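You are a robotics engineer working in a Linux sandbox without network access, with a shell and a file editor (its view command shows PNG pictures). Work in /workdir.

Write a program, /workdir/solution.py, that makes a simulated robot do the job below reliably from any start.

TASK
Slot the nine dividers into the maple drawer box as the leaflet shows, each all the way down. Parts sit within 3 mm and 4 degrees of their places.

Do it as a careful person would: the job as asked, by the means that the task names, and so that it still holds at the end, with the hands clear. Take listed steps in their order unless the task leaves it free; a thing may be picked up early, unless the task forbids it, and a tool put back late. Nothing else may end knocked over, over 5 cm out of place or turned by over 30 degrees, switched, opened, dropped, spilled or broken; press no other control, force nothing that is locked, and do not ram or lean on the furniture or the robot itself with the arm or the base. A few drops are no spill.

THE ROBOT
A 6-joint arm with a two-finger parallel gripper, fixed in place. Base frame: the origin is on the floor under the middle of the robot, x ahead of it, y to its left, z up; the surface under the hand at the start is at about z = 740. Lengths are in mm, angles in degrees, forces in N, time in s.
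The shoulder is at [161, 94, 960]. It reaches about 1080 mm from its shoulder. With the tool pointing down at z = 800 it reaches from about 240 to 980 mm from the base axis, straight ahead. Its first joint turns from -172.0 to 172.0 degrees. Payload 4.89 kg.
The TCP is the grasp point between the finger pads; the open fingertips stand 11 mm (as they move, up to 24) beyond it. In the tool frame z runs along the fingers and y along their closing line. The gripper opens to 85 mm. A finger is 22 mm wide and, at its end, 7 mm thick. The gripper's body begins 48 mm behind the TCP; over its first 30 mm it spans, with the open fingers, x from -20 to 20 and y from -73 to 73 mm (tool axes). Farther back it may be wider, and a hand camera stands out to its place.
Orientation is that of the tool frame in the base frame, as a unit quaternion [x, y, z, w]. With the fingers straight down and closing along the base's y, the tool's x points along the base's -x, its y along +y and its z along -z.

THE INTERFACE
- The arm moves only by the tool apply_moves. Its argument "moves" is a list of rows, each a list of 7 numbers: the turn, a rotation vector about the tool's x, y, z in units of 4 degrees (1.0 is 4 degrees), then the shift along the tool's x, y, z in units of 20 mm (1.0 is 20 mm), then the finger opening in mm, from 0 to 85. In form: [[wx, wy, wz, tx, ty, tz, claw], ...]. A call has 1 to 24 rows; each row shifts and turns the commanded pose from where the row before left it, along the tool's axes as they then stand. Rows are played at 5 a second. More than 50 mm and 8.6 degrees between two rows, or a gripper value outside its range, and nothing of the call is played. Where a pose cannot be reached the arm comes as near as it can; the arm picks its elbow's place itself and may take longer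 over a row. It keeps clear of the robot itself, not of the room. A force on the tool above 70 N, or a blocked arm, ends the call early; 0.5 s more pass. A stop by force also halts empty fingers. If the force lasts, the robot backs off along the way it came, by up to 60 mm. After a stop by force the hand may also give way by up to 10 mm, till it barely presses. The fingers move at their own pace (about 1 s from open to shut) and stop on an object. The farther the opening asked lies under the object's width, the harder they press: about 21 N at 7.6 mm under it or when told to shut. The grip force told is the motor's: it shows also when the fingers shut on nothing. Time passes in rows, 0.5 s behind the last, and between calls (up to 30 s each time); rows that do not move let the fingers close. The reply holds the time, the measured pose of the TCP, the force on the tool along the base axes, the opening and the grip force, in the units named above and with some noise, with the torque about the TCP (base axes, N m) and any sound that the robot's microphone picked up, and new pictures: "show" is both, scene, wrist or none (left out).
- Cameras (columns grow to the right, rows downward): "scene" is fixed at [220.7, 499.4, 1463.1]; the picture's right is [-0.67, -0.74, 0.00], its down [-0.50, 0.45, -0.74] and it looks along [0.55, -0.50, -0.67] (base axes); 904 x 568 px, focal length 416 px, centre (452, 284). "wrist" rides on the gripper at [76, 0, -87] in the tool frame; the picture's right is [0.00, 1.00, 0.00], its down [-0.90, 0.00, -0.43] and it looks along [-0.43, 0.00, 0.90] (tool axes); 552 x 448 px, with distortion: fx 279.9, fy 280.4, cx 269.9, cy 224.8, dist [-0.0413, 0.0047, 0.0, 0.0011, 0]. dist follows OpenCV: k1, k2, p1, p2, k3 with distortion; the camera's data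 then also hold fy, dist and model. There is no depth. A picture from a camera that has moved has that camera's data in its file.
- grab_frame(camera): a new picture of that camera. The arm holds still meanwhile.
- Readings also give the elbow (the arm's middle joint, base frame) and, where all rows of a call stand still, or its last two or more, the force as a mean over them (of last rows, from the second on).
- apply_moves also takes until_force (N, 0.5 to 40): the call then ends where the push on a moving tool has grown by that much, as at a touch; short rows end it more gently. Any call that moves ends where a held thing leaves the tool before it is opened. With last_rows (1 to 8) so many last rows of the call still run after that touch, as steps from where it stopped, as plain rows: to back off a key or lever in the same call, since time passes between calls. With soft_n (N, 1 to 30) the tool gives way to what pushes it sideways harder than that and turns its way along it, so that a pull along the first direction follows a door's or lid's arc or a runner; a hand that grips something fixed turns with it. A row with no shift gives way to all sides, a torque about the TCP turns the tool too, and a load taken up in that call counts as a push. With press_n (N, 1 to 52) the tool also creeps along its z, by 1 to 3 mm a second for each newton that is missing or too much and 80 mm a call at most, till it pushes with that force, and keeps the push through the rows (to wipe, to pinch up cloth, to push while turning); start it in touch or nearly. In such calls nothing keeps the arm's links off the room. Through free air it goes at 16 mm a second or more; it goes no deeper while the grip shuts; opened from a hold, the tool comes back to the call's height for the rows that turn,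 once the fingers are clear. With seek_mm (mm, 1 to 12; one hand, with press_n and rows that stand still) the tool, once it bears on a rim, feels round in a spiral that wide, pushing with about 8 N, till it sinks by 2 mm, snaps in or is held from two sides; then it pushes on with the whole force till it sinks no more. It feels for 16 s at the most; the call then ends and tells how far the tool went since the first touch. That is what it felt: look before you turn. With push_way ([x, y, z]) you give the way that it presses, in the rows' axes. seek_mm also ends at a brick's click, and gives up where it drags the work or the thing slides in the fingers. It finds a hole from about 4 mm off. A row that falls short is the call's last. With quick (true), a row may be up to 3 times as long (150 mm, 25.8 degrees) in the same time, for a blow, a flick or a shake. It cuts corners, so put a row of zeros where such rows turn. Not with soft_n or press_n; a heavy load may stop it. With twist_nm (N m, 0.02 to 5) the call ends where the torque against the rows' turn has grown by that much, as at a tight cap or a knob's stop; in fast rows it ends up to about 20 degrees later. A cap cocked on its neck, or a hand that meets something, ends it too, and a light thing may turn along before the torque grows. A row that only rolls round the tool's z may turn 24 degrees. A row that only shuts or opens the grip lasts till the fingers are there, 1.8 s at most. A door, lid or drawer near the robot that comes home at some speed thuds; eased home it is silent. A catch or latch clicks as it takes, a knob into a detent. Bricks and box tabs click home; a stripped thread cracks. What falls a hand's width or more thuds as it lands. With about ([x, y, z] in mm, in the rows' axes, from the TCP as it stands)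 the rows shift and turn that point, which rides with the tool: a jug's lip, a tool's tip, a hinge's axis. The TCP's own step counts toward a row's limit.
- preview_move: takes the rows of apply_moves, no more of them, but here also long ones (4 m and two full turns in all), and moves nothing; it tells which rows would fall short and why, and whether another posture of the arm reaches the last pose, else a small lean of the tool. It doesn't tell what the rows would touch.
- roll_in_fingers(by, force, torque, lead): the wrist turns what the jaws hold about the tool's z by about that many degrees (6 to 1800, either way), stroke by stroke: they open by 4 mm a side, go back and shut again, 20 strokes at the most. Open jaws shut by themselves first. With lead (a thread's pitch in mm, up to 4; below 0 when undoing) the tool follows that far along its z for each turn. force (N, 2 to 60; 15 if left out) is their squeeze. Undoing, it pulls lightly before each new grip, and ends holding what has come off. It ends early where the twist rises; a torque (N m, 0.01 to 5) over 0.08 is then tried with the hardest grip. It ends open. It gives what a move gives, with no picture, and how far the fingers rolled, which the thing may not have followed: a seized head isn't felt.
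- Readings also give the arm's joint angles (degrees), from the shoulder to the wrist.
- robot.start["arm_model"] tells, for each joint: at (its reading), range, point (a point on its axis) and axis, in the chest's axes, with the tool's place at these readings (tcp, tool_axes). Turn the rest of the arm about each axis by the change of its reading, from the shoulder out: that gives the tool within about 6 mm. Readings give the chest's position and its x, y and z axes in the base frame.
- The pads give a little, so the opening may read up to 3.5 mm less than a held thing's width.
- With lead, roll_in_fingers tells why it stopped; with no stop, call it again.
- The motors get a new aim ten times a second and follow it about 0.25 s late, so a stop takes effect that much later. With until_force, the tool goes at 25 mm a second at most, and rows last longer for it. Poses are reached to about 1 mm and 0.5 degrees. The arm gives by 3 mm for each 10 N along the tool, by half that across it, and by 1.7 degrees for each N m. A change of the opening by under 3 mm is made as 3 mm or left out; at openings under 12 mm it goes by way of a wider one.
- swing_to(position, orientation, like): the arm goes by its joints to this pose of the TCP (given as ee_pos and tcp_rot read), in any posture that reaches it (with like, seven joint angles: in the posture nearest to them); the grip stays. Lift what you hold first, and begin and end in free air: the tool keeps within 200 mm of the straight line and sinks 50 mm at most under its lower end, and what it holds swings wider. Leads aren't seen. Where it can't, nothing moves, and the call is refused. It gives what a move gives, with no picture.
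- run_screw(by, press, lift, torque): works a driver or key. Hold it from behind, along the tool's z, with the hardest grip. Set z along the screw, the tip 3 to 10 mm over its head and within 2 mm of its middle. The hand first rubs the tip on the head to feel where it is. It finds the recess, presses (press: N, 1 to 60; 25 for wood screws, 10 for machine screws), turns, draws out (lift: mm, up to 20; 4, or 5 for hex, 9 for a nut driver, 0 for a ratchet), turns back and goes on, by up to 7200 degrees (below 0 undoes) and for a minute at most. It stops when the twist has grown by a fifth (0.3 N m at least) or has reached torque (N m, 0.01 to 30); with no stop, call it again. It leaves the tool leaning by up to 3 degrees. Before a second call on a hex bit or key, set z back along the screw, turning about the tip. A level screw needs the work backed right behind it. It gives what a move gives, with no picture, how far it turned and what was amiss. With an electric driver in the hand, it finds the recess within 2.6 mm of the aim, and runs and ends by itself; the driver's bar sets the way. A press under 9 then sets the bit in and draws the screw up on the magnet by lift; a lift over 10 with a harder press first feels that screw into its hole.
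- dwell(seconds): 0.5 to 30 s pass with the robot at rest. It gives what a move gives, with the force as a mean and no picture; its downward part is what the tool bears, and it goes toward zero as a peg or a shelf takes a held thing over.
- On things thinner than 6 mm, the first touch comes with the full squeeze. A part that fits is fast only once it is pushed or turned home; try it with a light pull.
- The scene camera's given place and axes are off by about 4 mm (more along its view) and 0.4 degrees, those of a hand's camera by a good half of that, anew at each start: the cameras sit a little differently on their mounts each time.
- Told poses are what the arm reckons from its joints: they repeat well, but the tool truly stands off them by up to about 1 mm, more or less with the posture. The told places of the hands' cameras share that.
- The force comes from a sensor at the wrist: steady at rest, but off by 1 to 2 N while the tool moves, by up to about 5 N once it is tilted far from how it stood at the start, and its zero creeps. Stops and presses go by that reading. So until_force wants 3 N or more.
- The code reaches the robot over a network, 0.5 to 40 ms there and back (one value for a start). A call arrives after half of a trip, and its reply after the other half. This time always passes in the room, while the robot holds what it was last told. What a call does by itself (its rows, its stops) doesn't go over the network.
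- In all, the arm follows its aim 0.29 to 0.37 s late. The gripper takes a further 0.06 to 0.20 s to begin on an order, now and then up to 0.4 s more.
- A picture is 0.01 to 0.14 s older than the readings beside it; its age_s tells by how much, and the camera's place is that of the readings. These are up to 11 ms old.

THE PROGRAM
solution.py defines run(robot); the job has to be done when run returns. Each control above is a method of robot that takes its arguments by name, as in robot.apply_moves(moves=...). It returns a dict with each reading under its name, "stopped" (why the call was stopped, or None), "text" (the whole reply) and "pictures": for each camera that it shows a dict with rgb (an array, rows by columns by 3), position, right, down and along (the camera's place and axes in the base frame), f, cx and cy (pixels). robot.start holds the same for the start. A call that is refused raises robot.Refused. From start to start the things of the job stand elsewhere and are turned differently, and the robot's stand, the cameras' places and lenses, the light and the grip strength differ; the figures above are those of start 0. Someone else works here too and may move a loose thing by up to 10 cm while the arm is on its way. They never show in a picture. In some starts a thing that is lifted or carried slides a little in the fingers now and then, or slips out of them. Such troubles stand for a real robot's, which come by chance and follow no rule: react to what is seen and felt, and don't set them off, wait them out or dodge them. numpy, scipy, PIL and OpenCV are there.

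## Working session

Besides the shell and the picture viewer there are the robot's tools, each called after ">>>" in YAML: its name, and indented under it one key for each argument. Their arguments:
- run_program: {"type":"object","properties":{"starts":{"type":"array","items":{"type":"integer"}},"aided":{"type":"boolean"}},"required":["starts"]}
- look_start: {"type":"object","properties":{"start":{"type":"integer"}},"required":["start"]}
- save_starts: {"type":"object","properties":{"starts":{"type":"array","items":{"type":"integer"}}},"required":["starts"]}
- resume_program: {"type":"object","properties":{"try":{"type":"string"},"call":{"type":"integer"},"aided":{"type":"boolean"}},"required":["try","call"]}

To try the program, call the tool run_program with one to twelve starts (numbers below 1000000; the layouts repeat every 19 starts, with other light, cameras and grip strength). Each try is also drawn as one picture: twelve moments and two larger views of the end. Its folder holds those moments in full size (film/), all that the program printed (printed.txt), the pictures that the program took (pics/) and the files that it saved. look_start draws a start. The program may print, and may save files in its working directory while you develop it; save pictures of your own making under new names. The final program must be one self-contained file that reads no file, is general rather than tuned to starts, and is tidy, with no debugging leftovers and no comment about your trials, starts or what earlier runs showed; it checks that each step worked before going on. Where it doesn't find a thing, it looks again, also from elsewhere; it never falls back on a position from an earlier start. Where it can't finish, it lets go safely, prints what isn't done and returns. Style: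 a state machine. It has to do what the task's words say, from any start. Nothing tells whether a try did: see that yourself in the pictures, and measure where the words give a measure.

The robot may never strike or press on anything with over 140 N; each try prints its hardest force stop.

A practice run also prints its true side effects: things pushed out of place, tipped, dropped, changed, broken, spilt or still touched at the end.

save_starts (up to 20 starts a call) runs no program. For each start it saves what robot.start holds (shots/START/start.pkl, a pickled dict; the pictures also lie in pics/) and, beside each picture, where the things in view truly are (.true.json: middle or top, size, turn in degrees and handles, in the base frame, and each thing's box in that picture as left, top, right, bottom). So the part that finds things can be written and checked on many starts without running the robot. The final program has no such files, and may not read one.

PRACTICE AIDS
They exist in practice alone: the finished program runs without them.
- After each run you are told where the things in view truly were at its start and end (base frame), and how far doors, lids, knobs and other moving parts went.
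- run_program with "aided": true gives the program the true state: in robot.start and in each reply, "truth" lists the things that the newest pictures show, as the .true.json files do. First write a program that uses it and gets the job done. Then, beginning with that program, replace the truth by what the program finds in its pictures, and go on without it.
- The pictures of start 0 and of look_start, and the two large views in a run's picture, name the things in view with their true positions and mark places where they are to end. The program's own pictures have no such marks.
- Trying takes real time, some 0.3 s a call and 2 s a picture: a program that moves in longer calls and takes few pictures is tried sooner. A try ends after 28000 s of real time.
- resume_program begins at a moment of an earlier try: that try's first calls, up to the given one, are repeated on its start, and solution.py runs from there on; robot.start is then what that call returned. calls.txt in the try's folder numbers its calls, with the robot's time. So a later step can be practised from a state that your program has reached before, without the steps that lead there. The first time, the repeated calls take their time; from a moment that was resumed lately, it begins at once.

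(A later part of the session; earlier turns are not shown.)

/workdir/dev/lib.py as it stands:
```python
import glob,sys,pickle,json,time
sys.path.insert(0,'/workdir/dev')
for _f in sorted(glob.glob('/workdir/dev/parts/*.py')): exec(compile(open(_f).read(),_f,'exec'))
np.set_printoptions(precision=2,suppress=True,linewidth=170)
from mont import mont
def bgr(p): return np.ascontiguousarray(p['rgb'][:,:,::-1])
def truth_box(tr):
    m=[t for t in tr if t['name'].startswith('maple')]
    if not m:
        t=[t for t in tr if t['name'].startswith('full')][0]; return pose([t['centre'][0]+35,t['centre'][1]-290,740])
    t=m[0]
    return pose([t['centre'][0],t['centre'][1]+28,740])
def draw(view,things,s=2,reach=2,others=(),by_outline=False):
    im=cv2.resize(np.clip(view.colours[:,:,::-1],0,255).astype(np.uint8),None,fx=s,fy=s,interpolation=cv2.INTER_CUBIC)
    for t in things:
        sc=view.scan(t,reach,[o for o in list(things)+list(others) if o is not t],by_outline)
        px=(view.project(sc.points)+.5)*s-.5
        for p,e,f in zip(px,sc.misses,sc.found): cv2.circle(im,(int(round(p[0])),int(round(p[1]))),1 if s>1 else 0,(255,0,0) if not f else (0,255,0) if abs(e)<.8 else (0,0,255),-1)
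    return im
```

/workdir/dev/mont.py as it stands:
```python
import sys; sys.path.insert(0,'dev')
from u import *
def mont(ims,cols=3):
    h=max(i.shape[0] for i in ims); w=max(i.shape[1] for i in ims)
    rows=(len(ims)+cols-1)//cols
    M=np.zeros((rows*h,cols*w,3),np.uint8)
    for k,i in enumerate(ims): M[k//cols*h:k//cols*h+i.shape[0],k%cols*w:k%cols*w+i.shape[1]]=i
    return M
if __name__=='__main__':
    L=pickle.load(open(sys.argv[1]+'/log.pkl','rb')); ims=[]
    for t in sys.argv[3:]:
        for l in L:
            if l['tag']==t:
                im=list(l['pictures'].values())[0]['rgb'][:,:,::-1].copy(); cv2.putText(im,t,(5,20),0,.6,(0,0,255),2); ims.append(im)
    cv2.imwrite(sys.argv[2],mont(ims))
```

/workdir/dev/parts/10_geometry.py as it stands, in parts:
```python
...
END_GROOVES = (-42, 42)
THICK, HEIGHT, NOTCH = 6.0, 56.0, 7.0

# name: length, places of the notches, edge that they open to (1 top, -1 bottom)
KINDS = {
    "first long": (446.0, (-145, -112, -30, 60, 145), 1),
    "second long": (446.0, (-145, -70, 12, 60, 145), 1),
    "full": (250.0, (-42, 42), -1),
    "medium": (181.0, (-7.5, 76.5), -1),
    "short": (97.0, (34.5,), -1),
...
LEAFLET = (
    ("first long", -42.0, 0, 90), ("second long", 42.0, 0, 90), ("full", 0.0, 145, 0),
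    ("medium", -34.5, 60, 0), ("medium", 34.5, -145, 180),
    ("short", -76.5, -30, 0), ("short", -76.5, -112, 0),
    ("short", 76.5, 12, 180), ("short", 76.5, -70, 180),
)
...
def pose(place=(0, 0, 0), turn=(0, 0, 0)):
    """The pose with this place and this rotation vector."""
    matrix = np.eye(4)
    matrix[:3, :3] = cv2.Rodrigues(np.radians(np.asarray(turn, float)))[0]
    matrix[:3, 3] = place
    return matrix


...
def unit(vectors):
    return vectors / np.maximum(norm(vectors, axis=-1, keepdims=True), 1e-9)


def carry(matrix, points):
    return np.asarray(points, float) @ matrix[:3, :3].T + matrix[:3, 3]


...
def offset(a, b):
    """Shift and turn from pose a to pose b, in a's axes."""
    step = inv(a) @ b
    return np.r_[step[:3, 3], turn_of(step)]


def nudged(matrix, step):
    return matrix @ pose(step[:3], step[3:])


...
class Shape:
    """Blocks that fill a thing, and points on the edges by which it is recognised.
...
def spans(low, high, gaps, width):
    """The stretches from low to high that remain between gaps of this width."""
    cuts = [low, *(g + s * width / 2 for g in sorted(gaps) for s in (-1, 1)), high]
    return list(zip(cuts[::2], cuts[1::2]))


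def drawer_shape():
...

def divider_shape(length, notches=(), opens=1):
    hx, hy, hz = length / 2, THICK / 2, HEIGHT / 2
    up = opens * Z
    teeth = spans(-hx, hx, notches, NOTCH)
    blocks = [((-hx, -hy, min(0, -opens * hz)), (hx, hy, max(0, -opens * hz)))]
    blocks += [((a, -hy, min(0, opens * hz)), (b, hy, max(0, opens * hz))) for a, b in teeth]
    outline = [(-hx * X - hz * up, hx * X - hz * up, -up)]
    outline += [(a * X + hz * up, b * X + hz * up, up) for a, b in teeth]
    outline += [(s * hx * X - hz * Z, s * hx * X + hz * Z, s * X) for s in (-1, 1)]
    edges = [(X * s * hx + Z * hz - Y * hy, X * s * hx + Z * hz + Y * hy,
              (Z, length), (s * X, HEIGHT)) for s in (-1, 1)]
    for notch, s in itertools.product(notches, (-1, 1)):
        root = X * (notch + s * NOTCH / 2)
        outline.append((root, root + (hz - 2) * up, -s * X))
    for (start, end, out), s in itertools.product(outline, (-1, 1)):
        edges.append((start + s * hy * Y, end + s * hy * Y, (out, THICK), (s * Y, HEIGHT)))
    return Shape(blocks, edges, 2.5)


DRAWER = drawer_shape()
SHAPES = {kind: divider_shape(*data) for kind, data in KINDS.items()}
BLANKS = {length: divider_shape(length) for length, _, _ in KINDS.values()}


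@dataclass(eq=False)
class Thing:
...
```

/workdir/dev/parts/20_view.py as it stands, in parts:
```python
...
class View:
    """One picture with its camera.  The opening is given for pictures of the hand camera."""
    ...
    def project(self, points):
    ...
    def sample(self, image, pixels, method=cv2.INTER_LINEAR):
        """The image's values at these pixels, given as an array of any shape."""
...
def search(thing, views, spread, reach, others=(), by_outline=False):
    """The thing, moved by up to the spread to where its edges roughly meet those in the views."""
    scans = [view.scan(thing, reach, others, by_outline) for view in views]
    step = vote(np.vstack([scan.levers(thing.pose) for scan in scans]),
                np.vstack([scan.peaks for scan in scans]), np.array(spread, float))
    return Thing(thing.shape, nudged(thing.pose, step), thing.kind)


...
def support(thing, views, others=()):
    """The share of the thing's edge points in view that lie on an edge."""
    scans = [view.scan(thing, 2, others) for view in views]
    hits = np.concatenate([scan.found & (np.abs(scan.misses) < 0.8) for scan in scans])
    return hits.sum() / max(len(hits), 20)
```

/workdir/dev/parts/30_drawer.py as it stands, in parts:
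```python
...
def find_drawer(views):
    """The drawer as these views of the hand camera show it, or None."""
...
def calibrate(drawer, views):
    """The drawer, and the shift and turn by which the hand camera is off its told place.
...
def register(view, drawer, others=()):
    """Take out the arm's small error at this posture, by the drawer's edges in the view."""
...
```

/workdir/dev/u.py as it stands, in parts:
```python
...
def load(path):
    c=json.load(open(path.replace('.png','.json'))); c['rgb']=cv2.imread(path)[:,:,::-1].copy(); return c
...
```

View /workdir/v/t.png

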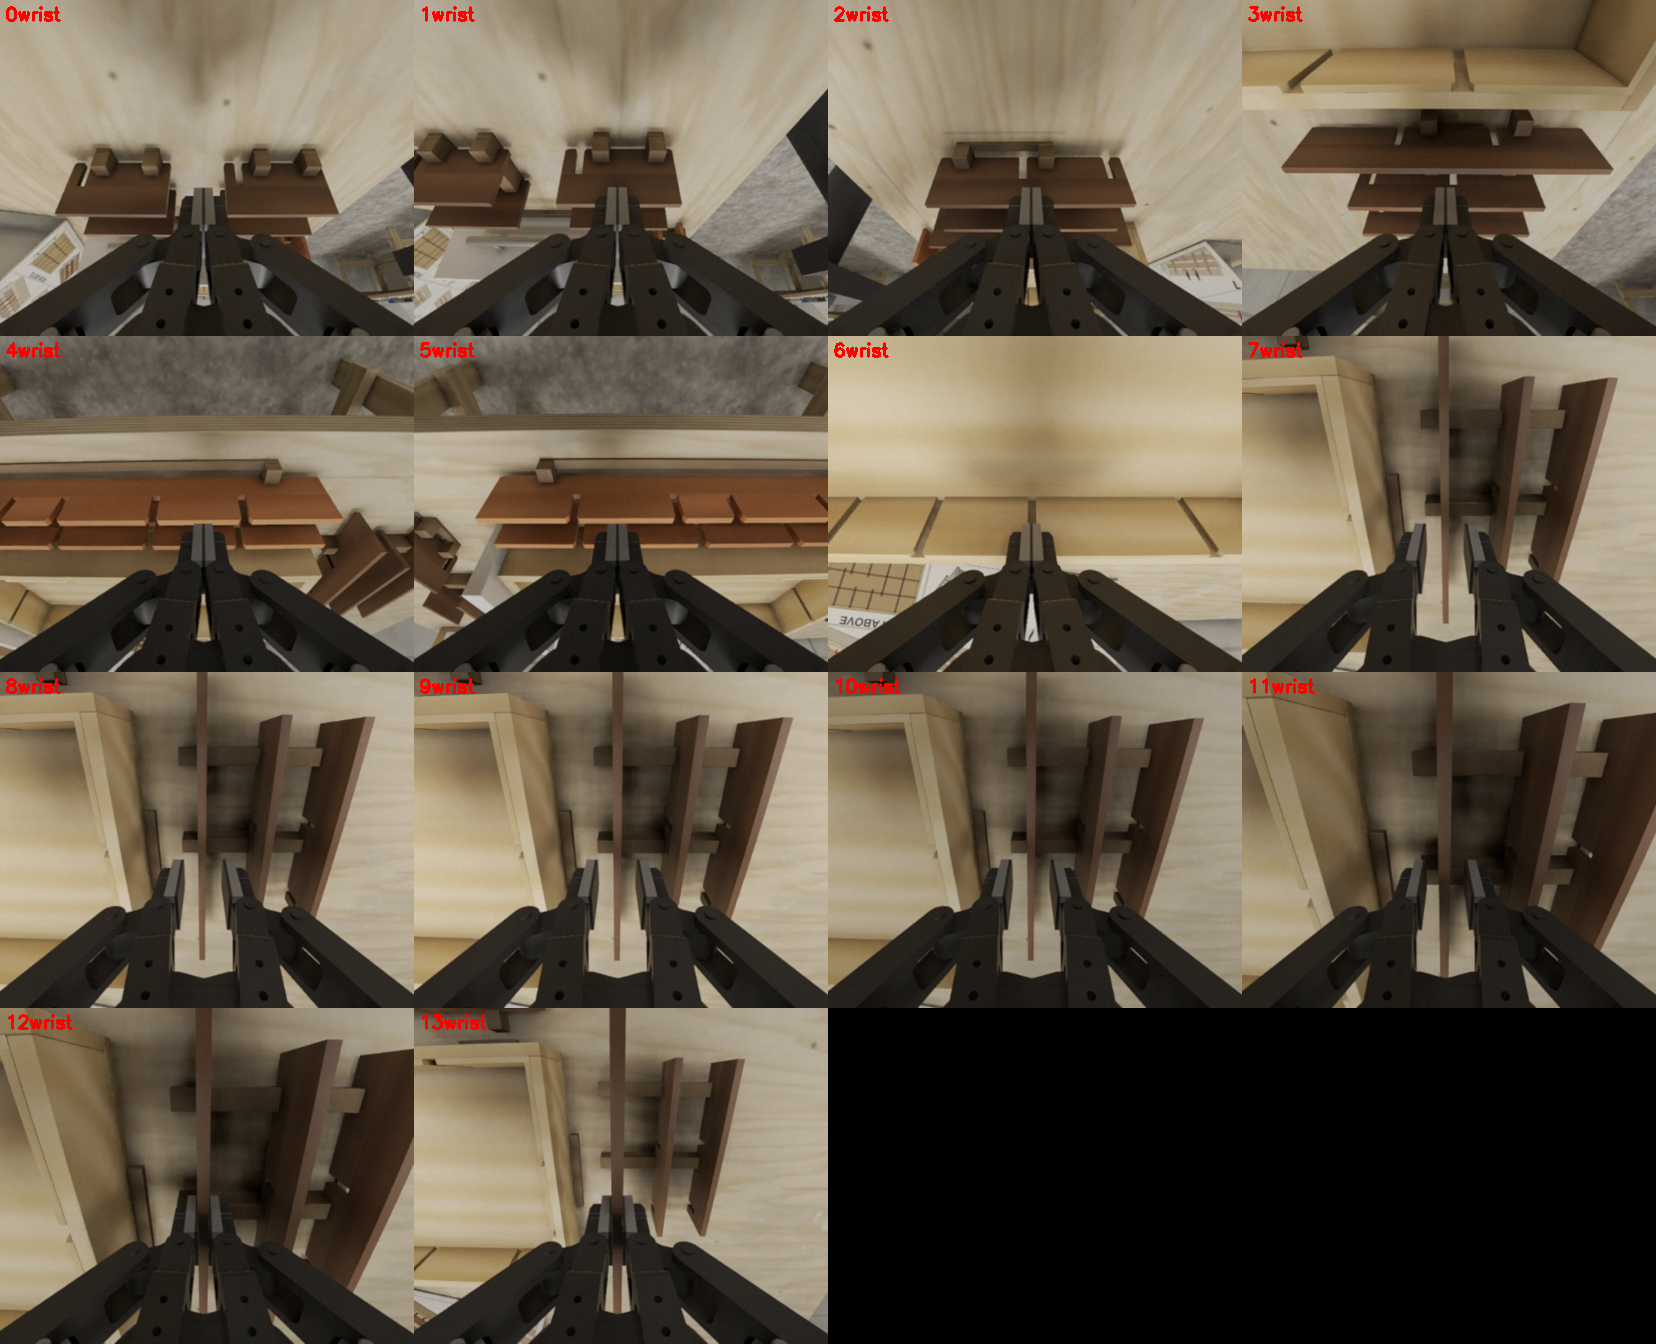

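```bash
cd /workdir && cat > dev/t5.py <<'E'
from lib import *
L=pickle.load(open('runs/006_start0/log.pkl','rb'))
out=[]
for i,kind,P,xr in [(1,'short',pose([780,-300,773]),(-52,52)),(0,'short',pose([780,-300,773]),(-52,52)),(2,'medium',pose([700,500,773]),(-15,95)),(3,'full',pose([700,400,773]),(-55,55)),(4,'second long',pose([526,110,773],[0,0,-90]),(-80,30))]:
    v=View(L[i]['pictures']['wrist'],0); v.pose=nudged(v.told,np.array([-.2,1.1,-3.3,-.14,0,0]))
    t=fit(Thing(BLANKS[KINDS[kind][0]],P),[v],[2,2,2,.5,.5,.5]); print(kind,offset(P,t.pose),support(t,[v]))
    s=np.sign(carry(inv(t.pose),v.eye)[1]); k=7
    U,W=np.meshgrid(np.arange(xr[0],xr[0]+110,1/k),np.arange(33,-33,-1/k))
    im=v.sample(v.colours,v.project(carry(t.pose,np.stack([U,U*0+3*s,W],-1))),cv2.INTER_CUBIC)[:,:,::-1]
    im=np.uint8(np.clip(255*(np.clip(im,0,255)/255)**.7,0,255)).copy()
    for z in (-28,0,28): cv2.line(im,(0,(33-z)*k),(2000,(33-z)*k),(255,0,0),1)
    for n in KINDS[kind][1]:
        for e in (-3.5,3.5): cv2.line(im,(int((n+e-xr[0])*k),0),(int((n+e-xr[0])*k),2000),(255,0,0),1)
    for e in(-1,1): x=int((e*KINDS[kind][0]/2-xr[0])*k); cv2.line(im,(x,0),(x,2000),(255,0,0),1)
    out.append(im)
cv2.imwrite('v/t.png',mont(out,2))
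E
python3 dev/t5.py
```

```text
short [ 0.85  2.15  0.01  0.22 -0.09  0.02] 0.6752136752136753
short [ 0.26  1.91 -1.75  0.42 -0.06 -0.14] 0.6240601503759399
medium [-0.91 -1.03  1.5  -1.46  0.11 -0.03] 0.9366515837104072
full [-0.92  0.34  0.36 -0.94 -0.11 -0.29] 0.7657142857142857
second long [-1.73  1.57 -0.22  1.08 -0.06 -0.1 ] 0.8976608187134503
```

View /workdir/v/t.png

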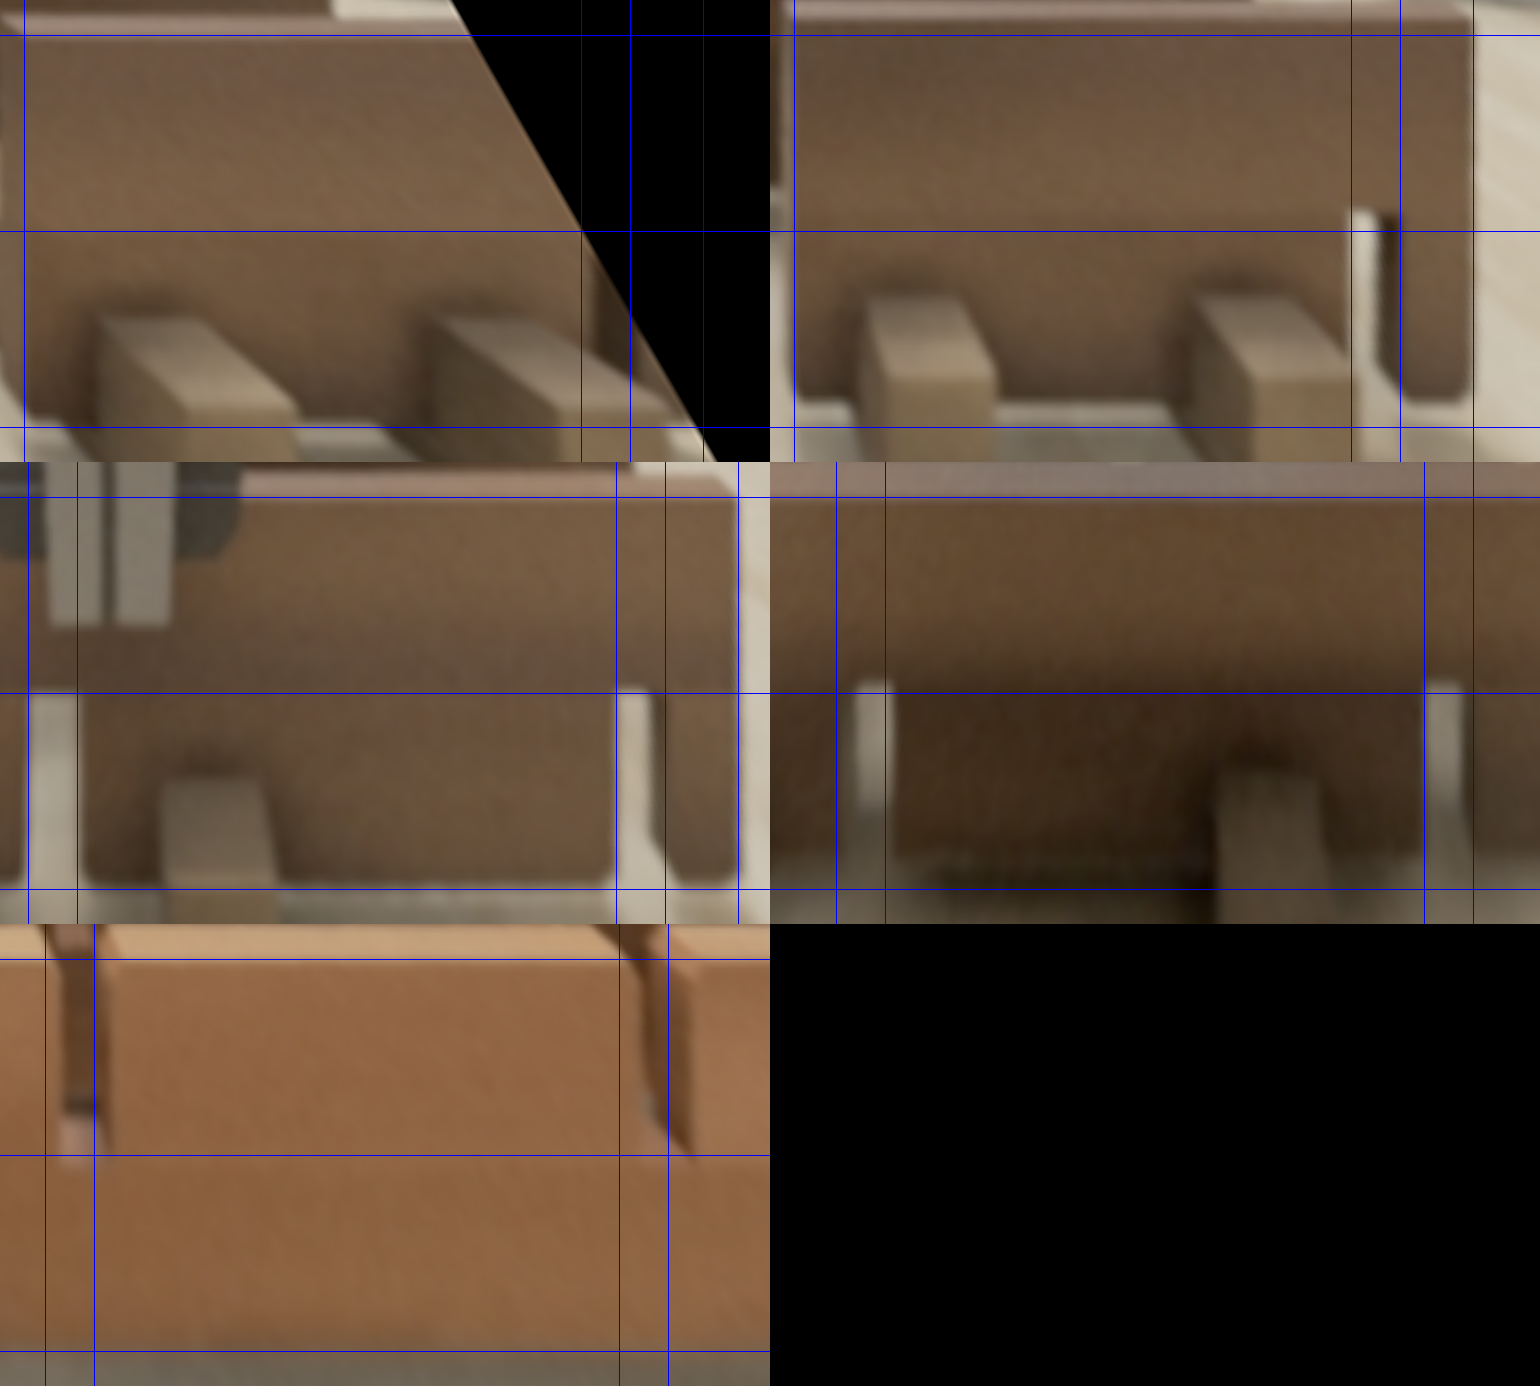

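```bash
cd /workdir && python3 - <<'E'
s=open('dev/parts/10_geometry.py').read()
a=s.index('def divider_shape'); b=s.index('DRAWER = drawer_shape()')
s=s[:a]+'''def divider_shape(length, notches=(), opens=1):
    hx, hy, hz = length / 2, THICK / 2, HEIGHT / 2
    run, rise = CHAMFER
    half = ((NOTCH / 2 + run, hz), (NOTCH / 2, hz - rise), (NOTCH / 2, -ROOT))
    cut = [(-x, z) for x, z in half] + list(half[::-1])
    cuts = [(notch + x, opens * z) for notch in notches for x, z in cut]
    top, bottom = (cuts[::-1], []) if opens > 0 else ([], cuts)
    outline = [(-hx, rise - hz), (run - hx, -hz), *bottom, (hx - run, -hz), (hx, rise - hz),
               (hx, hz), *top, (-hx, hz)]
    corners = np.array([(x, 0, z) for x, z in outline])
    sides = np.roll(corners, -1, 0) - corners
    faces = list(zip(np.cross(unit(sides), Y), norm(sides, axis=1)))
    edges = []
    for number, (corner, side) in enumerate(zip(corners, sides)):
        edges.append((corner - hy * Y, corner + hy * Y, faces[number - 1], faces[number]))
        if norm(side) > 2 * NOTCH:
            edges += [(corner + out * hy, corner + side + out * hy,
                       (faces[number][0], THICK), (out, HEIGHT)) for out in (-Y, Y)]
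    whole, toothed = sorted((-opens * hz, -opens * ROOT)), sorted((opens * hz, -opens * ROOT))
    blocks = [((-hx, -hy, whole[0]), (hx, hy, whole[1]))]
    blocks += [((a, -hy, toothed[0]), (b, hy, toothed[1])) for a, b in spans(-hx, hx, notches, NOTCH)]
    return Shape(blocks, edges, 2.5)


'''+s[b:]
s=s.replace("THICK, HEIGHT, NOTCH = 6.0, 56.0, 7.0\n","THICK, HEIGHT, NOTCH = 6.0, 56.0, 7.0\nROOT = 0.5                       # a notch reaches this far beyond a divider's middle\nCHAMFER = (1.5, 3.0)\n")
open('dev/parts/10_geometry.py','w').write(s)
E
cat > dev/t6.py <<'E'
from lib import *
kinds=['first long','second long','full','medium','medium','short','short','short','short']
R={}
for d in sorted(glob.glob('runs/00[89]_*')):
    L=pickle.load(open(d+'/log.pkl','rb')); B=truth_box(L[0]['truth'])
    vs=[View(l['pictures']['wrist'],l['grip_width']) for l in L if l['tag'] in('over','cal')]
    vs=[vs[1],vs[0]]+vs[2:]
    b,m=calibrate(find_drawer(vs[:1]),vs)
    dz=b.pose[2,3]-740; m[:3]+=vs[0].told[:3,:3].T@[0,0,-dz]; b=Thing(DRAWER,B)
    for l in L:
        if l['tag'][:5]!='hover' or l['tag'][5]=='s': continue
        k=int(l['tag'][5]); kind=kinds[k]
        if k==2: continue
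        t=min([t for t in l['truth'] if t['size'][0]==KINDS[kind][0]],key=lambda t:norm(np.array(t['centre'])-l['ee_pos']))
        v=View(l['pictures']['wrist'],6); v.pose=nudged(v.told,m)
        T=Thing(SHAPES[kind],pose(t['centre'],[0,0,LEAFLET[k][3]]))
        seated=[Thing(SHAPES[s[0]],B@pose([s[1],s[2],40],[0,0,s[3]])) for s in LEAFLET[:k]]
        p0=v.pose; register(v,b,seated+[T])
        g=search(T,[v],(5,2,5,0,4,.5),22)
        f=fit(g,[v],(5,2,5,.3,5,1),expected=T.pose)
        e=offset(T.pose,f.pose); top=e[0]+np.radians(e[4])*28; bot=e[0]-np.radians(e[4])*28
        tilt=np.degrees((t['foot_top_z'][1]-t['foot_top_z'][0]-56)/t['size'][0])
        print(d[4:],k,e,'top %.2f bot %.2f'%(top,bot),'sup %.2f'%support(f,[v]),'reg',offset(p0,v.pose),'tilt %.2f'%tilt)
E
python3 dev/t6.py
```

```text
/008_start0 0 [0. 0. 0. 0. 0. 0.] top 0.00 bot 0.00 sup 0.00 reg [ 0.45  0.29  0.34  0.01 -0.03  0.17] tilt 0.00
/008_start0 1 [0. 0. 0. 0. 0. 0.] top 0.00 bot 0.00 sup 0.00 reg [ 0.44  0.09  0.36  0.01 -0.01  0.15] tilt 0.13
/008_start0 3 [0. 0. 0. 0. 0. 0.] top 0.00 bot 0.00 sup 0.00 reg [-0.39  0.26  0.15 -0.   -0.04  0.15] tilt 0.32
/008_start0 4 [ 1.01  0.   -0.    0.   -0.43  0.01] top 0.80 bot 1.22 sup 0.15 reg [-0.07  0.1  -0.64 -0.03 -0.02  0.07] tilt 0.32
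/008_start0 5 [-3.27  0.   -0.66 -0.    0.87  0.01] top -2.84 bot -3.69 sup 0.15 reg [-0.42  0.17  0.39 -0.   -0.06  0.14] tilt 0.00
/008_start0 6 [-2.28  0.   -0.45  0.    0.61 -0.01] top -1.98 bot -2.58 sup 0.15 reg [-0.11  0.43 -0.48 -0.01 -0.04  0.13] tilt 0.00
/008_start0 7 [-0.29 -0.    0.06 -0.    0.08 -0.  ] top -0.25 bot -0.33 sup 0.15 reg [-0.72  0.23  0.39  0.   -0.    0.14] tilt 0.59
/008_start0 8 [-0.09 -0.    0.02 -0.    0.02 -0.  ] top -0.08 bot -0.10 sup 0.15 reg [-0.5   0.28  0.09 -0.02  0.02  0.16] tilt 0.59
/008_start1 0 [0. 0. 0. 0. 0. 0.] top 0.00 bot 0.00 sup 0.00 reg [-0.31  0.07  0.12 -0.01 -0.03  0.08] tilt 0.00
/008_start1 1 [0. 0. 0. 0. 0. 0.] top 0.00 bot 0.00 sup 0.00 reg [-0.37 -0.18  0.56 -0.   -0.01  0.08] tilt 0.00
/008_start1 3 [0. 0. 0. 0. 0. 0.] top 0.00 bot 0.00 sup 0.00 reg [-0.17 -0.12  0.4   0.   -0.01  0.09] tilt 0.00
/008_start1 4 [ 0.25  0.    0.01 -0.    0.11  0.02] top 0.31 bot 0.20 sup 0.15 reg [ 0.03  0.19 -0.53  0.01 -0.02  0.01] tilt 0.00
/008_start1 5 [ 0.11  0.    0.02 -0.   -0.03  0.  ] top 0.10 bot 0.13 sup 0.15 reg [-0.1  -0.19  0.48  0.01 -0.02  0.07] tilt 0.00
/008_start1 6 [-0.23  0.   -0.05 -0.    0.06  0.01] top -0.20 bot -0.26 sup 0.15 reg [ 0.34  0.03 -0.28 -0.01 -0.01  0.06] tilt 0.00
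/008_start1 7 [ 0.02 -0.   -0.    0.   -0.01  0.  ] top 0.02 bot 0.02 sup 0.15 reg [-0.11 -0.08  0.13  0.01  0.01  0.07] tilt 0.00
/008_start2 0 [0. 0. 0. 0. 0. 0.] top 0.00 bot 0.00 sup 0.00 reg [ 0.38 -0.62 -0.05  0.05  0.04 -0.11] tilt 0.00
/008_start2 1 [0. 0. 0. 0. 0. 0.] top 0.00 bot 0.00 sup 0.00 reg [ 0.6  -0.65  0.03  0.02  0.05 -0.11] tilt 0.26
/008_start2 3 [0. 0. 0. 0. 0. 0.] top 0.00 bot 0.00 sup 0.00 reg [ 0.68  0.51  0.25 -0.02  0.03 -0.06] tilt 0.00
/008_start2 4 [-0.59 -0.    0.01 -0.    0.24 -0.01] top -0.48 bot -0.71 sup 0.15 reg [ 0.88  0.16 -0.27  0.03  0.01 -0.04] tilt 0.32
/008_start2 5 [-0.61  0.   -0.14  0.    0.15 -0.  ] top -0.54 bot -0.69 sup 0.15 reg [ 0.78  0.4   0.45 -0.02  0.06 -0.13] tilt 0.00
/008_start2 6 [-2.35 -0.   -0.5   0.    0.6  -0.  ] top -2.06 bot -2.64 sup 0.15 reg [ 1.1   0.58 -0.35 -0.02  0.05 -0.09] tilt 0.00
/008_start2 7 [ 3.06  0.   -0.69 -0.   -0.75 -0.  ] top 2.69 bot 3.42 sup 0.15 reg [ 1.1   0.52  0.44 -0.01  0.01 -0.1 ] tilt 0.00
/008_start2 8 [ 2.48  0.   -0.56 -0.   -0.61 -0.  ] top 2.18 bot 2.78 sup 0.15 reg [ 0.97  0.67  0.36 -0.01  0.03 -0.11] tilt 0.59
/008_start3 0 [0. 0. 0. 0. 0. 0.] top 0.00 bot 0.00 sup 0.00 reg [-0.47 -0.25  0.45  0.06 -0.02 -0.07] tilt 0.13
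/008_start3 1 [0. 0. 0. 0. 0. 0.] top 0.00 bot 0.00 sup 0.00 reg [-0.4  -0.03  0.03  0.04 -0.02 -0.06] tilt 0.00
/008_start3 3 [0. 0. 0. 0. 0. 0.] top 0.00 bot 0.00 sup 0.00 reg [-0.19 -0.65 -0.02  0.01  0.02 -0.03] tilt 0.00
/008_start3 4 [-0.41 -0.    0.01 -0.    0.16 -0.01] top -0.32 bot -0.49 sup 0.15 reg [ 0.33 -0.76 -0.58  0.06 -0.01 -0.07] tilt 0.32
/008_start3 5 [-0.26  0.   -0.06  0.    0.06 -0.  ] top -0.22 bot -0.29 sup 0.15 reg [ 0.14 -0.69  0.05  0.01  0.   -0.04] tilt 0.00
/008_start3 6 [-2.34 -0.   -0.49  0.    0.61 -0.01] top -2.04 bot -2.64 sup 0.15 reg [ 0.44 -0.57 -0.54  0.01  0.03 -0.04] tilt 0.00
/008_start3 7 [-0.39 -0.    0.09  0.    0.1   0.  ] top -0.34 bot -0.44 sup 0.15 reg [ 0.27 -0.5   0.21  0.02 -0.   -0.03] tilt 0.00
/008_start3 8 [-0.12 -0.    0.03  0.    0.03  0.01] top -0.10 bot -0.13 sup 0.15 reg [ 0.22 -0.51 -0.01  0.03  0.01 -0.05] tilt 0.00
/008_start4 0 [0. 0. 0. 0. 0. 0.] top 0.00 bot 0.00 sup 0.00 reg [-0.5  -0.    0.02 -0.   -0.01  0.03] tilt 0.00
/008_start4 1 [0. 0. 0. 0. 0. 0.] top 0.00 bot 0.00 sup 0.00 reg [-0.37 -0.25  0.55 -0.01  0.01  0.03] tilt 0.00
/008_start4 3 [0. 0. 0. 0. 0. 0.] top 0.00 bot 0.00 sup 0.00 reg [-0.15  0.18  0.39  0.01 -0.02  0.02] tilt 0.00
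/008_start4 4 [ 0.64  0.    0.03 -0.    0.26  0.01] top 0.77 bot 0.52 sup 0.15 reg [ 0.11 -0.22 -0.53  0.03 -0.02 -0.03] tilt 0.32
/008_start4 5 [-3.02  0.   -0.55  0.    0.85 -0.01] top -2.61 bot -3.44 sup 0.15 reg [-0.08 -0.15  0.35  0.01 -0.02 -0.  ] tilt 0.00
/008_start4 6 [-2.03 -0.   -0.37  0.    0.57 -0.01] top -1.75 bot -2.30 sup 0.15 reg [-0.24  0.12 -0.55 -0.   -0.   -0.02] tilt 0.00
/008_start4 7 [ 0.18  0.   -0.03 -0.   -0.05 -0.  ] top 0.15 bot 0.20 sup 0.15 reg [-0.41 -0.03  0.39  0.   -0.02 -0.  ] tilt 0.59
/008_start4 8 [ 0.09  0.   -0.02  0.   -0.03  0.  ] top 0.08 bot 0.10 sup 0.15 reg [-0.36 -0.09  0.16  0.02 -0.01 -0.03] tilt 0.59
/008_start8 0 [0. 0. 0. 0. 0. 0.] top 0.00 bot 0.00 sup 0.00 reg [-0.09 -0.5  -0.37 -0.02 -0.02  0.08] tilt 0.00
/008_start8 1 [0. 0. 0. 0. 0. 0.] top 0.00 bot 0.00 sup 0.00 reg [-0.31 -0.71 -0.27 -0.01 -0.    0.08] tilt 0.13
/009_start10 0 [0. 0. 0. 0. 0. 0.] top 0.00 bot 0.00 sup 0.00 reg [-0.63 -0.91 -0.38  0.02  0.05 -0.23] tilt 0.00
/009_start10 1 [0. 0. 0. 0. 0. 0.] top 0.00 bot 0.00 sup 0.00 reg [-0.5  -0.76  0.21  0.02  0.03 -0.18] tilt 0.26
/009_start10 3 [0. 0. 0. 0. 0. 0.] top 0.00 bot 0.00 sup 0.00 reg [ 0.18 -0.4   0.19 -0.01  0.09 -0.16] tilt 0.00
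/009_start10 4 [ 0.85  0.    0.02  0.    0.38 -0.  ] top 1.04 bot 0.66 sup 0.15 reg [ 0.66 -0.57 -0.34  0.07  0.04 -0.13] tilt 0.32
/009_start10 5 [-0.6   0.   -0.12 -0.    0.16  0.01] top -0.52 bot -0.67 sup 0.15 reg [ 0.9  -0.28  0.39  0.01  0.08 -0.21] tilt 0.00
/009_start10 6 [-0.51  0.   -0.1  -0.    0.13  0.  ] top -0.44 bot -0.58 sup 0.15 reg [ 0.78 -0.06 -0.49  0.01  0.08 -0.16] tilt 0.00
/009_start10 7 [ 0.52  0.   -0.11  0.   -0.13  0.  ] top 0.45 bot 0.58 sup 0.15 reg [ 1.12 -0.38  0.3   0.02  0.01 -0.15] tilt 0.59
/009_start10 8 [ 0.55  0.   -0.12 -0.   -0.14 -0.01] top 0.48 bot 0.62 sup 0.15 reg [ 0.99 -0.21  0.35  0.03  0.02 -0.15] tilt 0.00
/009_start11 0 [0. 0. 0. 0. 0. 0.] top 0.00 bot 0.00 sup 0.00 reg [-0.4  -0.2  -0.16  0.01  0.05 -0.21] tilt 0.00
/009_start11 1 [0. 0. 0. 0. 0. 0.] top 0.00 bot 0.00 sup 0.00 reg [-0.1   0.33  1.33 -0.01  0.06 -0.19] tilt 0.26
/009_start11 3 [0. 0. 0. 0. 0. 0.] top 0.00 bot 0.00 sup 0.00 reg [-0.44 -0.07  0.3  -0.05  0.05 -0.23] tilt 0.00
/009_start11 4 [-0.27 -0.    0.01 -0.    0.11 -0.  ] top -0.22 bot -0.32 sup 0.15 reg [-0.55 -1.01 -0.79  0.09  0.01 -0.13] tilt 0.32
/009_start11 5 [-2.35 -0.   -0.52  0.    0.58 -0.02] top -2.07 bot -2.64 sup 0.15 reg [ 0.32 -0.09  0.21  0.01  0.04 -0.22] tilt 0.00
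/009_start11 6 [-2.5   0.   -0.55 -0.    0.63 -0.  ] top -2.20 bot -2.81 sup 0.15 reg [-0.09  0.   -0.85  0.01  0.04 -0.14] tilt 0.00
/009_start11 7 [ 0.36  0.   -0.08  0.   -0.09  0.  ] top 0.32 bot 0.40 sup 0.15 reg [ 0.26 -0.19  0.39  0.   -0.03 -0.2 ] tilt 0.59
/009_start11 8 [-0.12 -0.    0.03 -0.    0.03 -0.  ] top -0.11 bot -0.14 sup 0.15 reg [ 0.04 -0.13  0.22  0.02 -0.04 -0.21] tilt 0.00
/009_start12 0 [0. 0. 0. 0. 0. 0.] top 0.00 bot 0.00 sup 0.00 reg [-0.16 -0.7   0.07  0.06 -0.01  0.01] tilt 0.00
/009_start12 1 [0. 0. 0. 0. 0. 0.] top 0.00 bot 0.00 sup 0.00 reg [ 0.01 -0.51 -0.18  0.04 -0.01  0.01] tilt 0.00
/009_start13 0 [0. 0. 0. 0. 0. 0.] top 0.00 bot 0.00 sup 0.00 reg [-0.47 -0.24  0.46  0.03  0.   -0.08] tilt 0.13
/009_start13 1 [0. 0. 0. 0. 0. 0.] top 0.00 bot 0.00 sup 0.00 reg [-0.45  0.09  0.35 -0.    0.01 -0.07] tilt 0.13
/009_start13 3 [0. 0. 0. 0. 0. 0.] top 0.00 bot 0.00 sup 0.00 reg [-0.38 -0.59 -0.08 -0.    0.04 -0.04] tilt 0.00
/009_start13 4 [ 0.11  0.    0.    0.    0.05 -0.02] top 0.13 bot 0.08 sup 0.15 reg [ 0.19 -0.77 -0.63  0.05 -0.01 -0.04] tilt 0.00
/009_start13 5 [-0.33 -0.   -0.07  0.    0.09 -0.  ] top -0.29 bot -0.37 sup 0.15 reg [ 0.08 -0.79  0.12  0.02  0.01 -0.07] tilt 0.00
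/009_start5 0 [0. 0. 0. 0. 0. 0.] top 0.00 bot 0.00 sup 0.00 reg [ 0.35 -0.26  0.3   0.02  0.02 -0.04] tilt 0.00
/009_start5 1 [0. 0. 0. 0. 0. 0.] top 0.00 bot 0.00 sup 0.00 reg [ 0.36 -0.15  0.03  0.01  0.01 -0.03] tilt 0.13
/009_start5 3 [0. 0. 0. 0. 0. 0.] top 0.00 bot 0.00 sup 0.00 reg [ 0.23  0.25  0.27 -0.01  0.05 -0.01] tilt 0.00
/009_start5 4 [-3.72 -0.    0.07  0.    1.51  0.  ] top -2.99 bot -4.46 sup 0.15 reg [ 0.58  0.17 -0.09  0.01  0.01 -0.01] tilt 4.43
/009_start6 0 [0. 0. 0. 0. 0. 0.] top 0.00 bot 0.00 sup 0.00 reg [-1.01 -0.36  0.2   0.   -0.06  0.05] tilt 0.13
/009_start7 0 [0. 0. 0. 0. 0. 0.] top 0.00 bot 0.00 sup 0.00 reg [ 0.15  0.67  0.41  0.   -0.03  0.11] tilt 0.00
/009_start7 1 [0. 0. 0. 0. 0. 0.] top 0.00 bot 0.00 sup 0.00 reg [ 0.18  0.4   0.47  0.   -0.    0.1 ] tilt 0.13
/009_start7 3 [0. 0. 0. 0. 0. 0.] top 0.00 bot 0.00 sup 0.00 reg [-0.51  0.38  0.43  0.01 -0.04  0.11] tilt 0.00
/009_start7 4 [ 1.09  0.   -0.    0.   -0.47  0.  ] top 0.86 bot 1.32 sup 0.15 reg [-0.09  0.39 -0.27  0.   -0.01  0.02] tilt 0.32
/009_start7 5 [-2.29 -0.   -0.48  0.    0.59 -0.  ] top -2.00 bot -2.58 sup 0.15 reg [-0.4  -0.02  0.73  0.01 -0.05  0.08] tilt 0.00
/009_start7 6 [-0.02  0.   -0.    0.    0.01 -0.  ] top -0.02 bot -0.02 sup 0.15 reg [-0.11  0.13  0.   -0.   -0.02  0.09] tilt 0.00
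/009_start7 7 [-0.27 -0.    0.06 -0.    0.07 -0.  ] top -0.24 bot -0.31 sup 0.15 reg [-0.62  0.29  0.62 -0.   -0.02  0.09] tilt 0.00
/009_start7 8 [ 0.35  0.   -0.07 -0.   -0.09 -0.  ] top 0.31 bot 0.40 sup 0.15 reg [-0.41  0.2   0.55  0.    0.01  0.08] tilt 0.00
/009_start9 0 [0. 0. 0. 0. 0. 0.] top 0.00 bot 0.00 sup 0.00 reg [ 0.07 -0.68  0.1   0.07 -0.02  0.03] tilt 0.00
/009_start9 1 [0. 0. 0. 0. 0. 0.] top 0.00 bot 0.00 sup 0.00 reg [ 0.31 -0.82  0.01  0.07 -0.    0.04] tilt 0.26
/009_start9 3 [0. 0. 0. 0. 0. 0.] top 0.00 bot 0.00 sup 0.00 reg [0.9  0.16 0.39 0.02 0.   0.08] tilt 0.00
/009_start9 4 [ 0.05  0.    0.   -0.    0.02  0.  ] top 0.07 bot 0.04 sup 0.15 reg [ 1.14  0.25 -0.03  0.02  0.01 -0.01] tilt 0.00
/009_start9 5 [-2.15  0.   -0.38  0.    0.61 -0.01] top -1.85 bot -2.45 sup 0.15 reg [0.88 0.13 0.51 0.   0.02 0.06] tilt 0.00
/009_start9 6 [-2.05  0.   -0.35  0.    0.6  -0.01] top -1.75 bot -2.34 sup 0.15 reg [ 1.11  0.2  -0.15 -0.01  0.02  0.03] tilt 0.00
/009_start9 7 [ 0.45  0.   -0.09  0.   -0.12  0.  ] top 0.40 bot 0.51 sup 0.15 reg [0.65 0.33 0.22 0.01 0.02 0.02] tilt 0.00
```

```bash
cd /workdir && sed -i 's/np.cross(unit(sides), Y)/np.cross(Y, unit(sides))/' dev/parts/10_geometry.py && cat > dev/t6.py <<'E'
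from lib import *
import os
kinds=['first long','second long','full','medium','medium','short','short','short','short']
if not os.path.exists('dev/hov.pkl'):
  D=[]
  for d in sorted(glob.glob('runs/00[89]_*')):
    L=pickle.load(open(d+'/log.pkl','rb')); B=truth_box(L[0]['truth'])
    vs=[View(l['pictures']['wrist'],l['grip_width']) for l in L if l['tag'] in('over','cal')]
    vs=[vs[1],vs[0]]+vs[2:]
    b,m=calibrate(find_drawer(vs[:1]),vs)
    dz=b.pose[2,3]-740; m[:3]+=vs[0].told[:3,:3].T@[0,0,-dz]; b=Thing(DRAWER,B)
    for l in L:
        if l['tag'][:5]!='hover' or l['tag'][5]=='s': continue
        k=int(l['tag'][5]); kind=kinds[k]
        if k==2: continue
        t=min([t for t in l['truth'] if t['size'][0]==KINDS[kind][0]],key=lambda t:norm(np.array(t['centre'])-l['ee_pos']))
        v=View(l['pictures']['wrist'],6); v.pose=nudged(v.told,m)
        T=Thing(SHAPES[kind],pose(t['centre'],[0,0,LEAFLET[k][3]]))
        seated=[Thing(SHAPES[s[0]],B@pose([s[1],s[2],40],[0,0,s[3]])) for s in LEAFLET[:k]]
        register(v,b,seated+[T]); D.append((d[5:],k,l['pictures']['wrist'],v.pose,T.pose,t))
  pickle.dump(D,open('dev/hov.pkl','wb'))
D=pickle.load(open('dev/hov.pkl','rb')); R={}
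for d,k,p,vp,Tp,t in D:
    v=View(p,6); v.pose=vp; T=Thing(SHAPES[kinds[k]],Tp)
    g=search(T,[v],(5,2,5,0,4,.5),22)
    f=fit(g,[v],(5,2,5,.3,5,1),expected=T.pose)
    e=offset(T.pose,f.pose); s=np.sign(carry(inv(Tp),v.eye)[0]); e[[0,4]]*=s
    bot=e[0]-np.radians(e[4])*28
    tilt=np.degrees((t['foot_top_z'][1]-t['foot_top_z'][0]-56)/t['size'][0])
    R.setdefault(k,[]).append(np.r_[e,bot,support(f,[v])])
    if abs(bot)>1 or abs(e[4])>1.2: print(d,k,e,bot.round(2),tilt.round(1),support(f,[v]).round(2))
for k,r in R.items(): r=np.array(r); m=np.median(r,0); print(k,m,1.48*np.median(abs(r-m),0))
E
python3 dev/t6.py
```

```text
008_start0 4 [ 1.02 -0.32  0.96  0.   -0.4   0.27] 1.22 0.3 0.97
008_start0 7 [ 0.95  0.44 -3.48 -0.08 -3.13 -0.12] 2.48 0.6 0.81
009_start10 4 [ 1.03 -0.69 -0.02  0.01  0.01  0.06] 1.03 0.3 1.0
009_start5 4 [ 0.79  0.13 -0.12 -0.   -4.32 -0.03] 2.9 4.4 0.95
009_start7 4 [ 1.06  0.06  0.6  -0.   -0.52  0.23] 1.31 0.3 0.91
0 [ 0.09 -0.    0.77  0.    0.14 -0.   -0.09  0.91] [0.32 0.48 0.31 0.01 0.32 0.11 0.45 0.05]
1 [ 0.04 -0.04  0.35  0.    0.07  0.09  0.07  0.91] [0.43 0.6  0.3  0.01 0.23 0.18 0.44 0.04]
3 [-0.    0.22  0.15 -0.   -0.17 -0.16  0.08  1.  ] [0.   0.51 0.83 0.01 0.13 0.17 0.06 0.  ]
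4 [ 0.67 -0.06  0.31  0.   -0.17  0.03  0.54  0.94] [0.53 0.21 0.5  0.   0.27 0.17 0.71 0.05]
5 [ 0.24  0.29 -0.09 -0.06 -0.13  0.05  0.3   0.96] [0.17 0.26 0.5  0.05 0.22 0.13 0.15 0.02]
6 [ 0.4   0.47  0.67 -0.04 -0.07  0.02  0.4   0.98] [0.11 0.31 0.64 0.04 0.19 0.06 0.05 0.03]
7 [ 0.31 -0.16 -0.32  0.   -0.06 -0.11  0.31  0.94] [0.22 0.67 0.53 0.07 0.15 0.16 0.23 0.05]
8 [ 0.14 -0.51  0.27  0.   -0.06 -0.14  0.17  0.95] [0.35 0.83 0.97 0.19 0.26 0.12 0.47 0.01]
```

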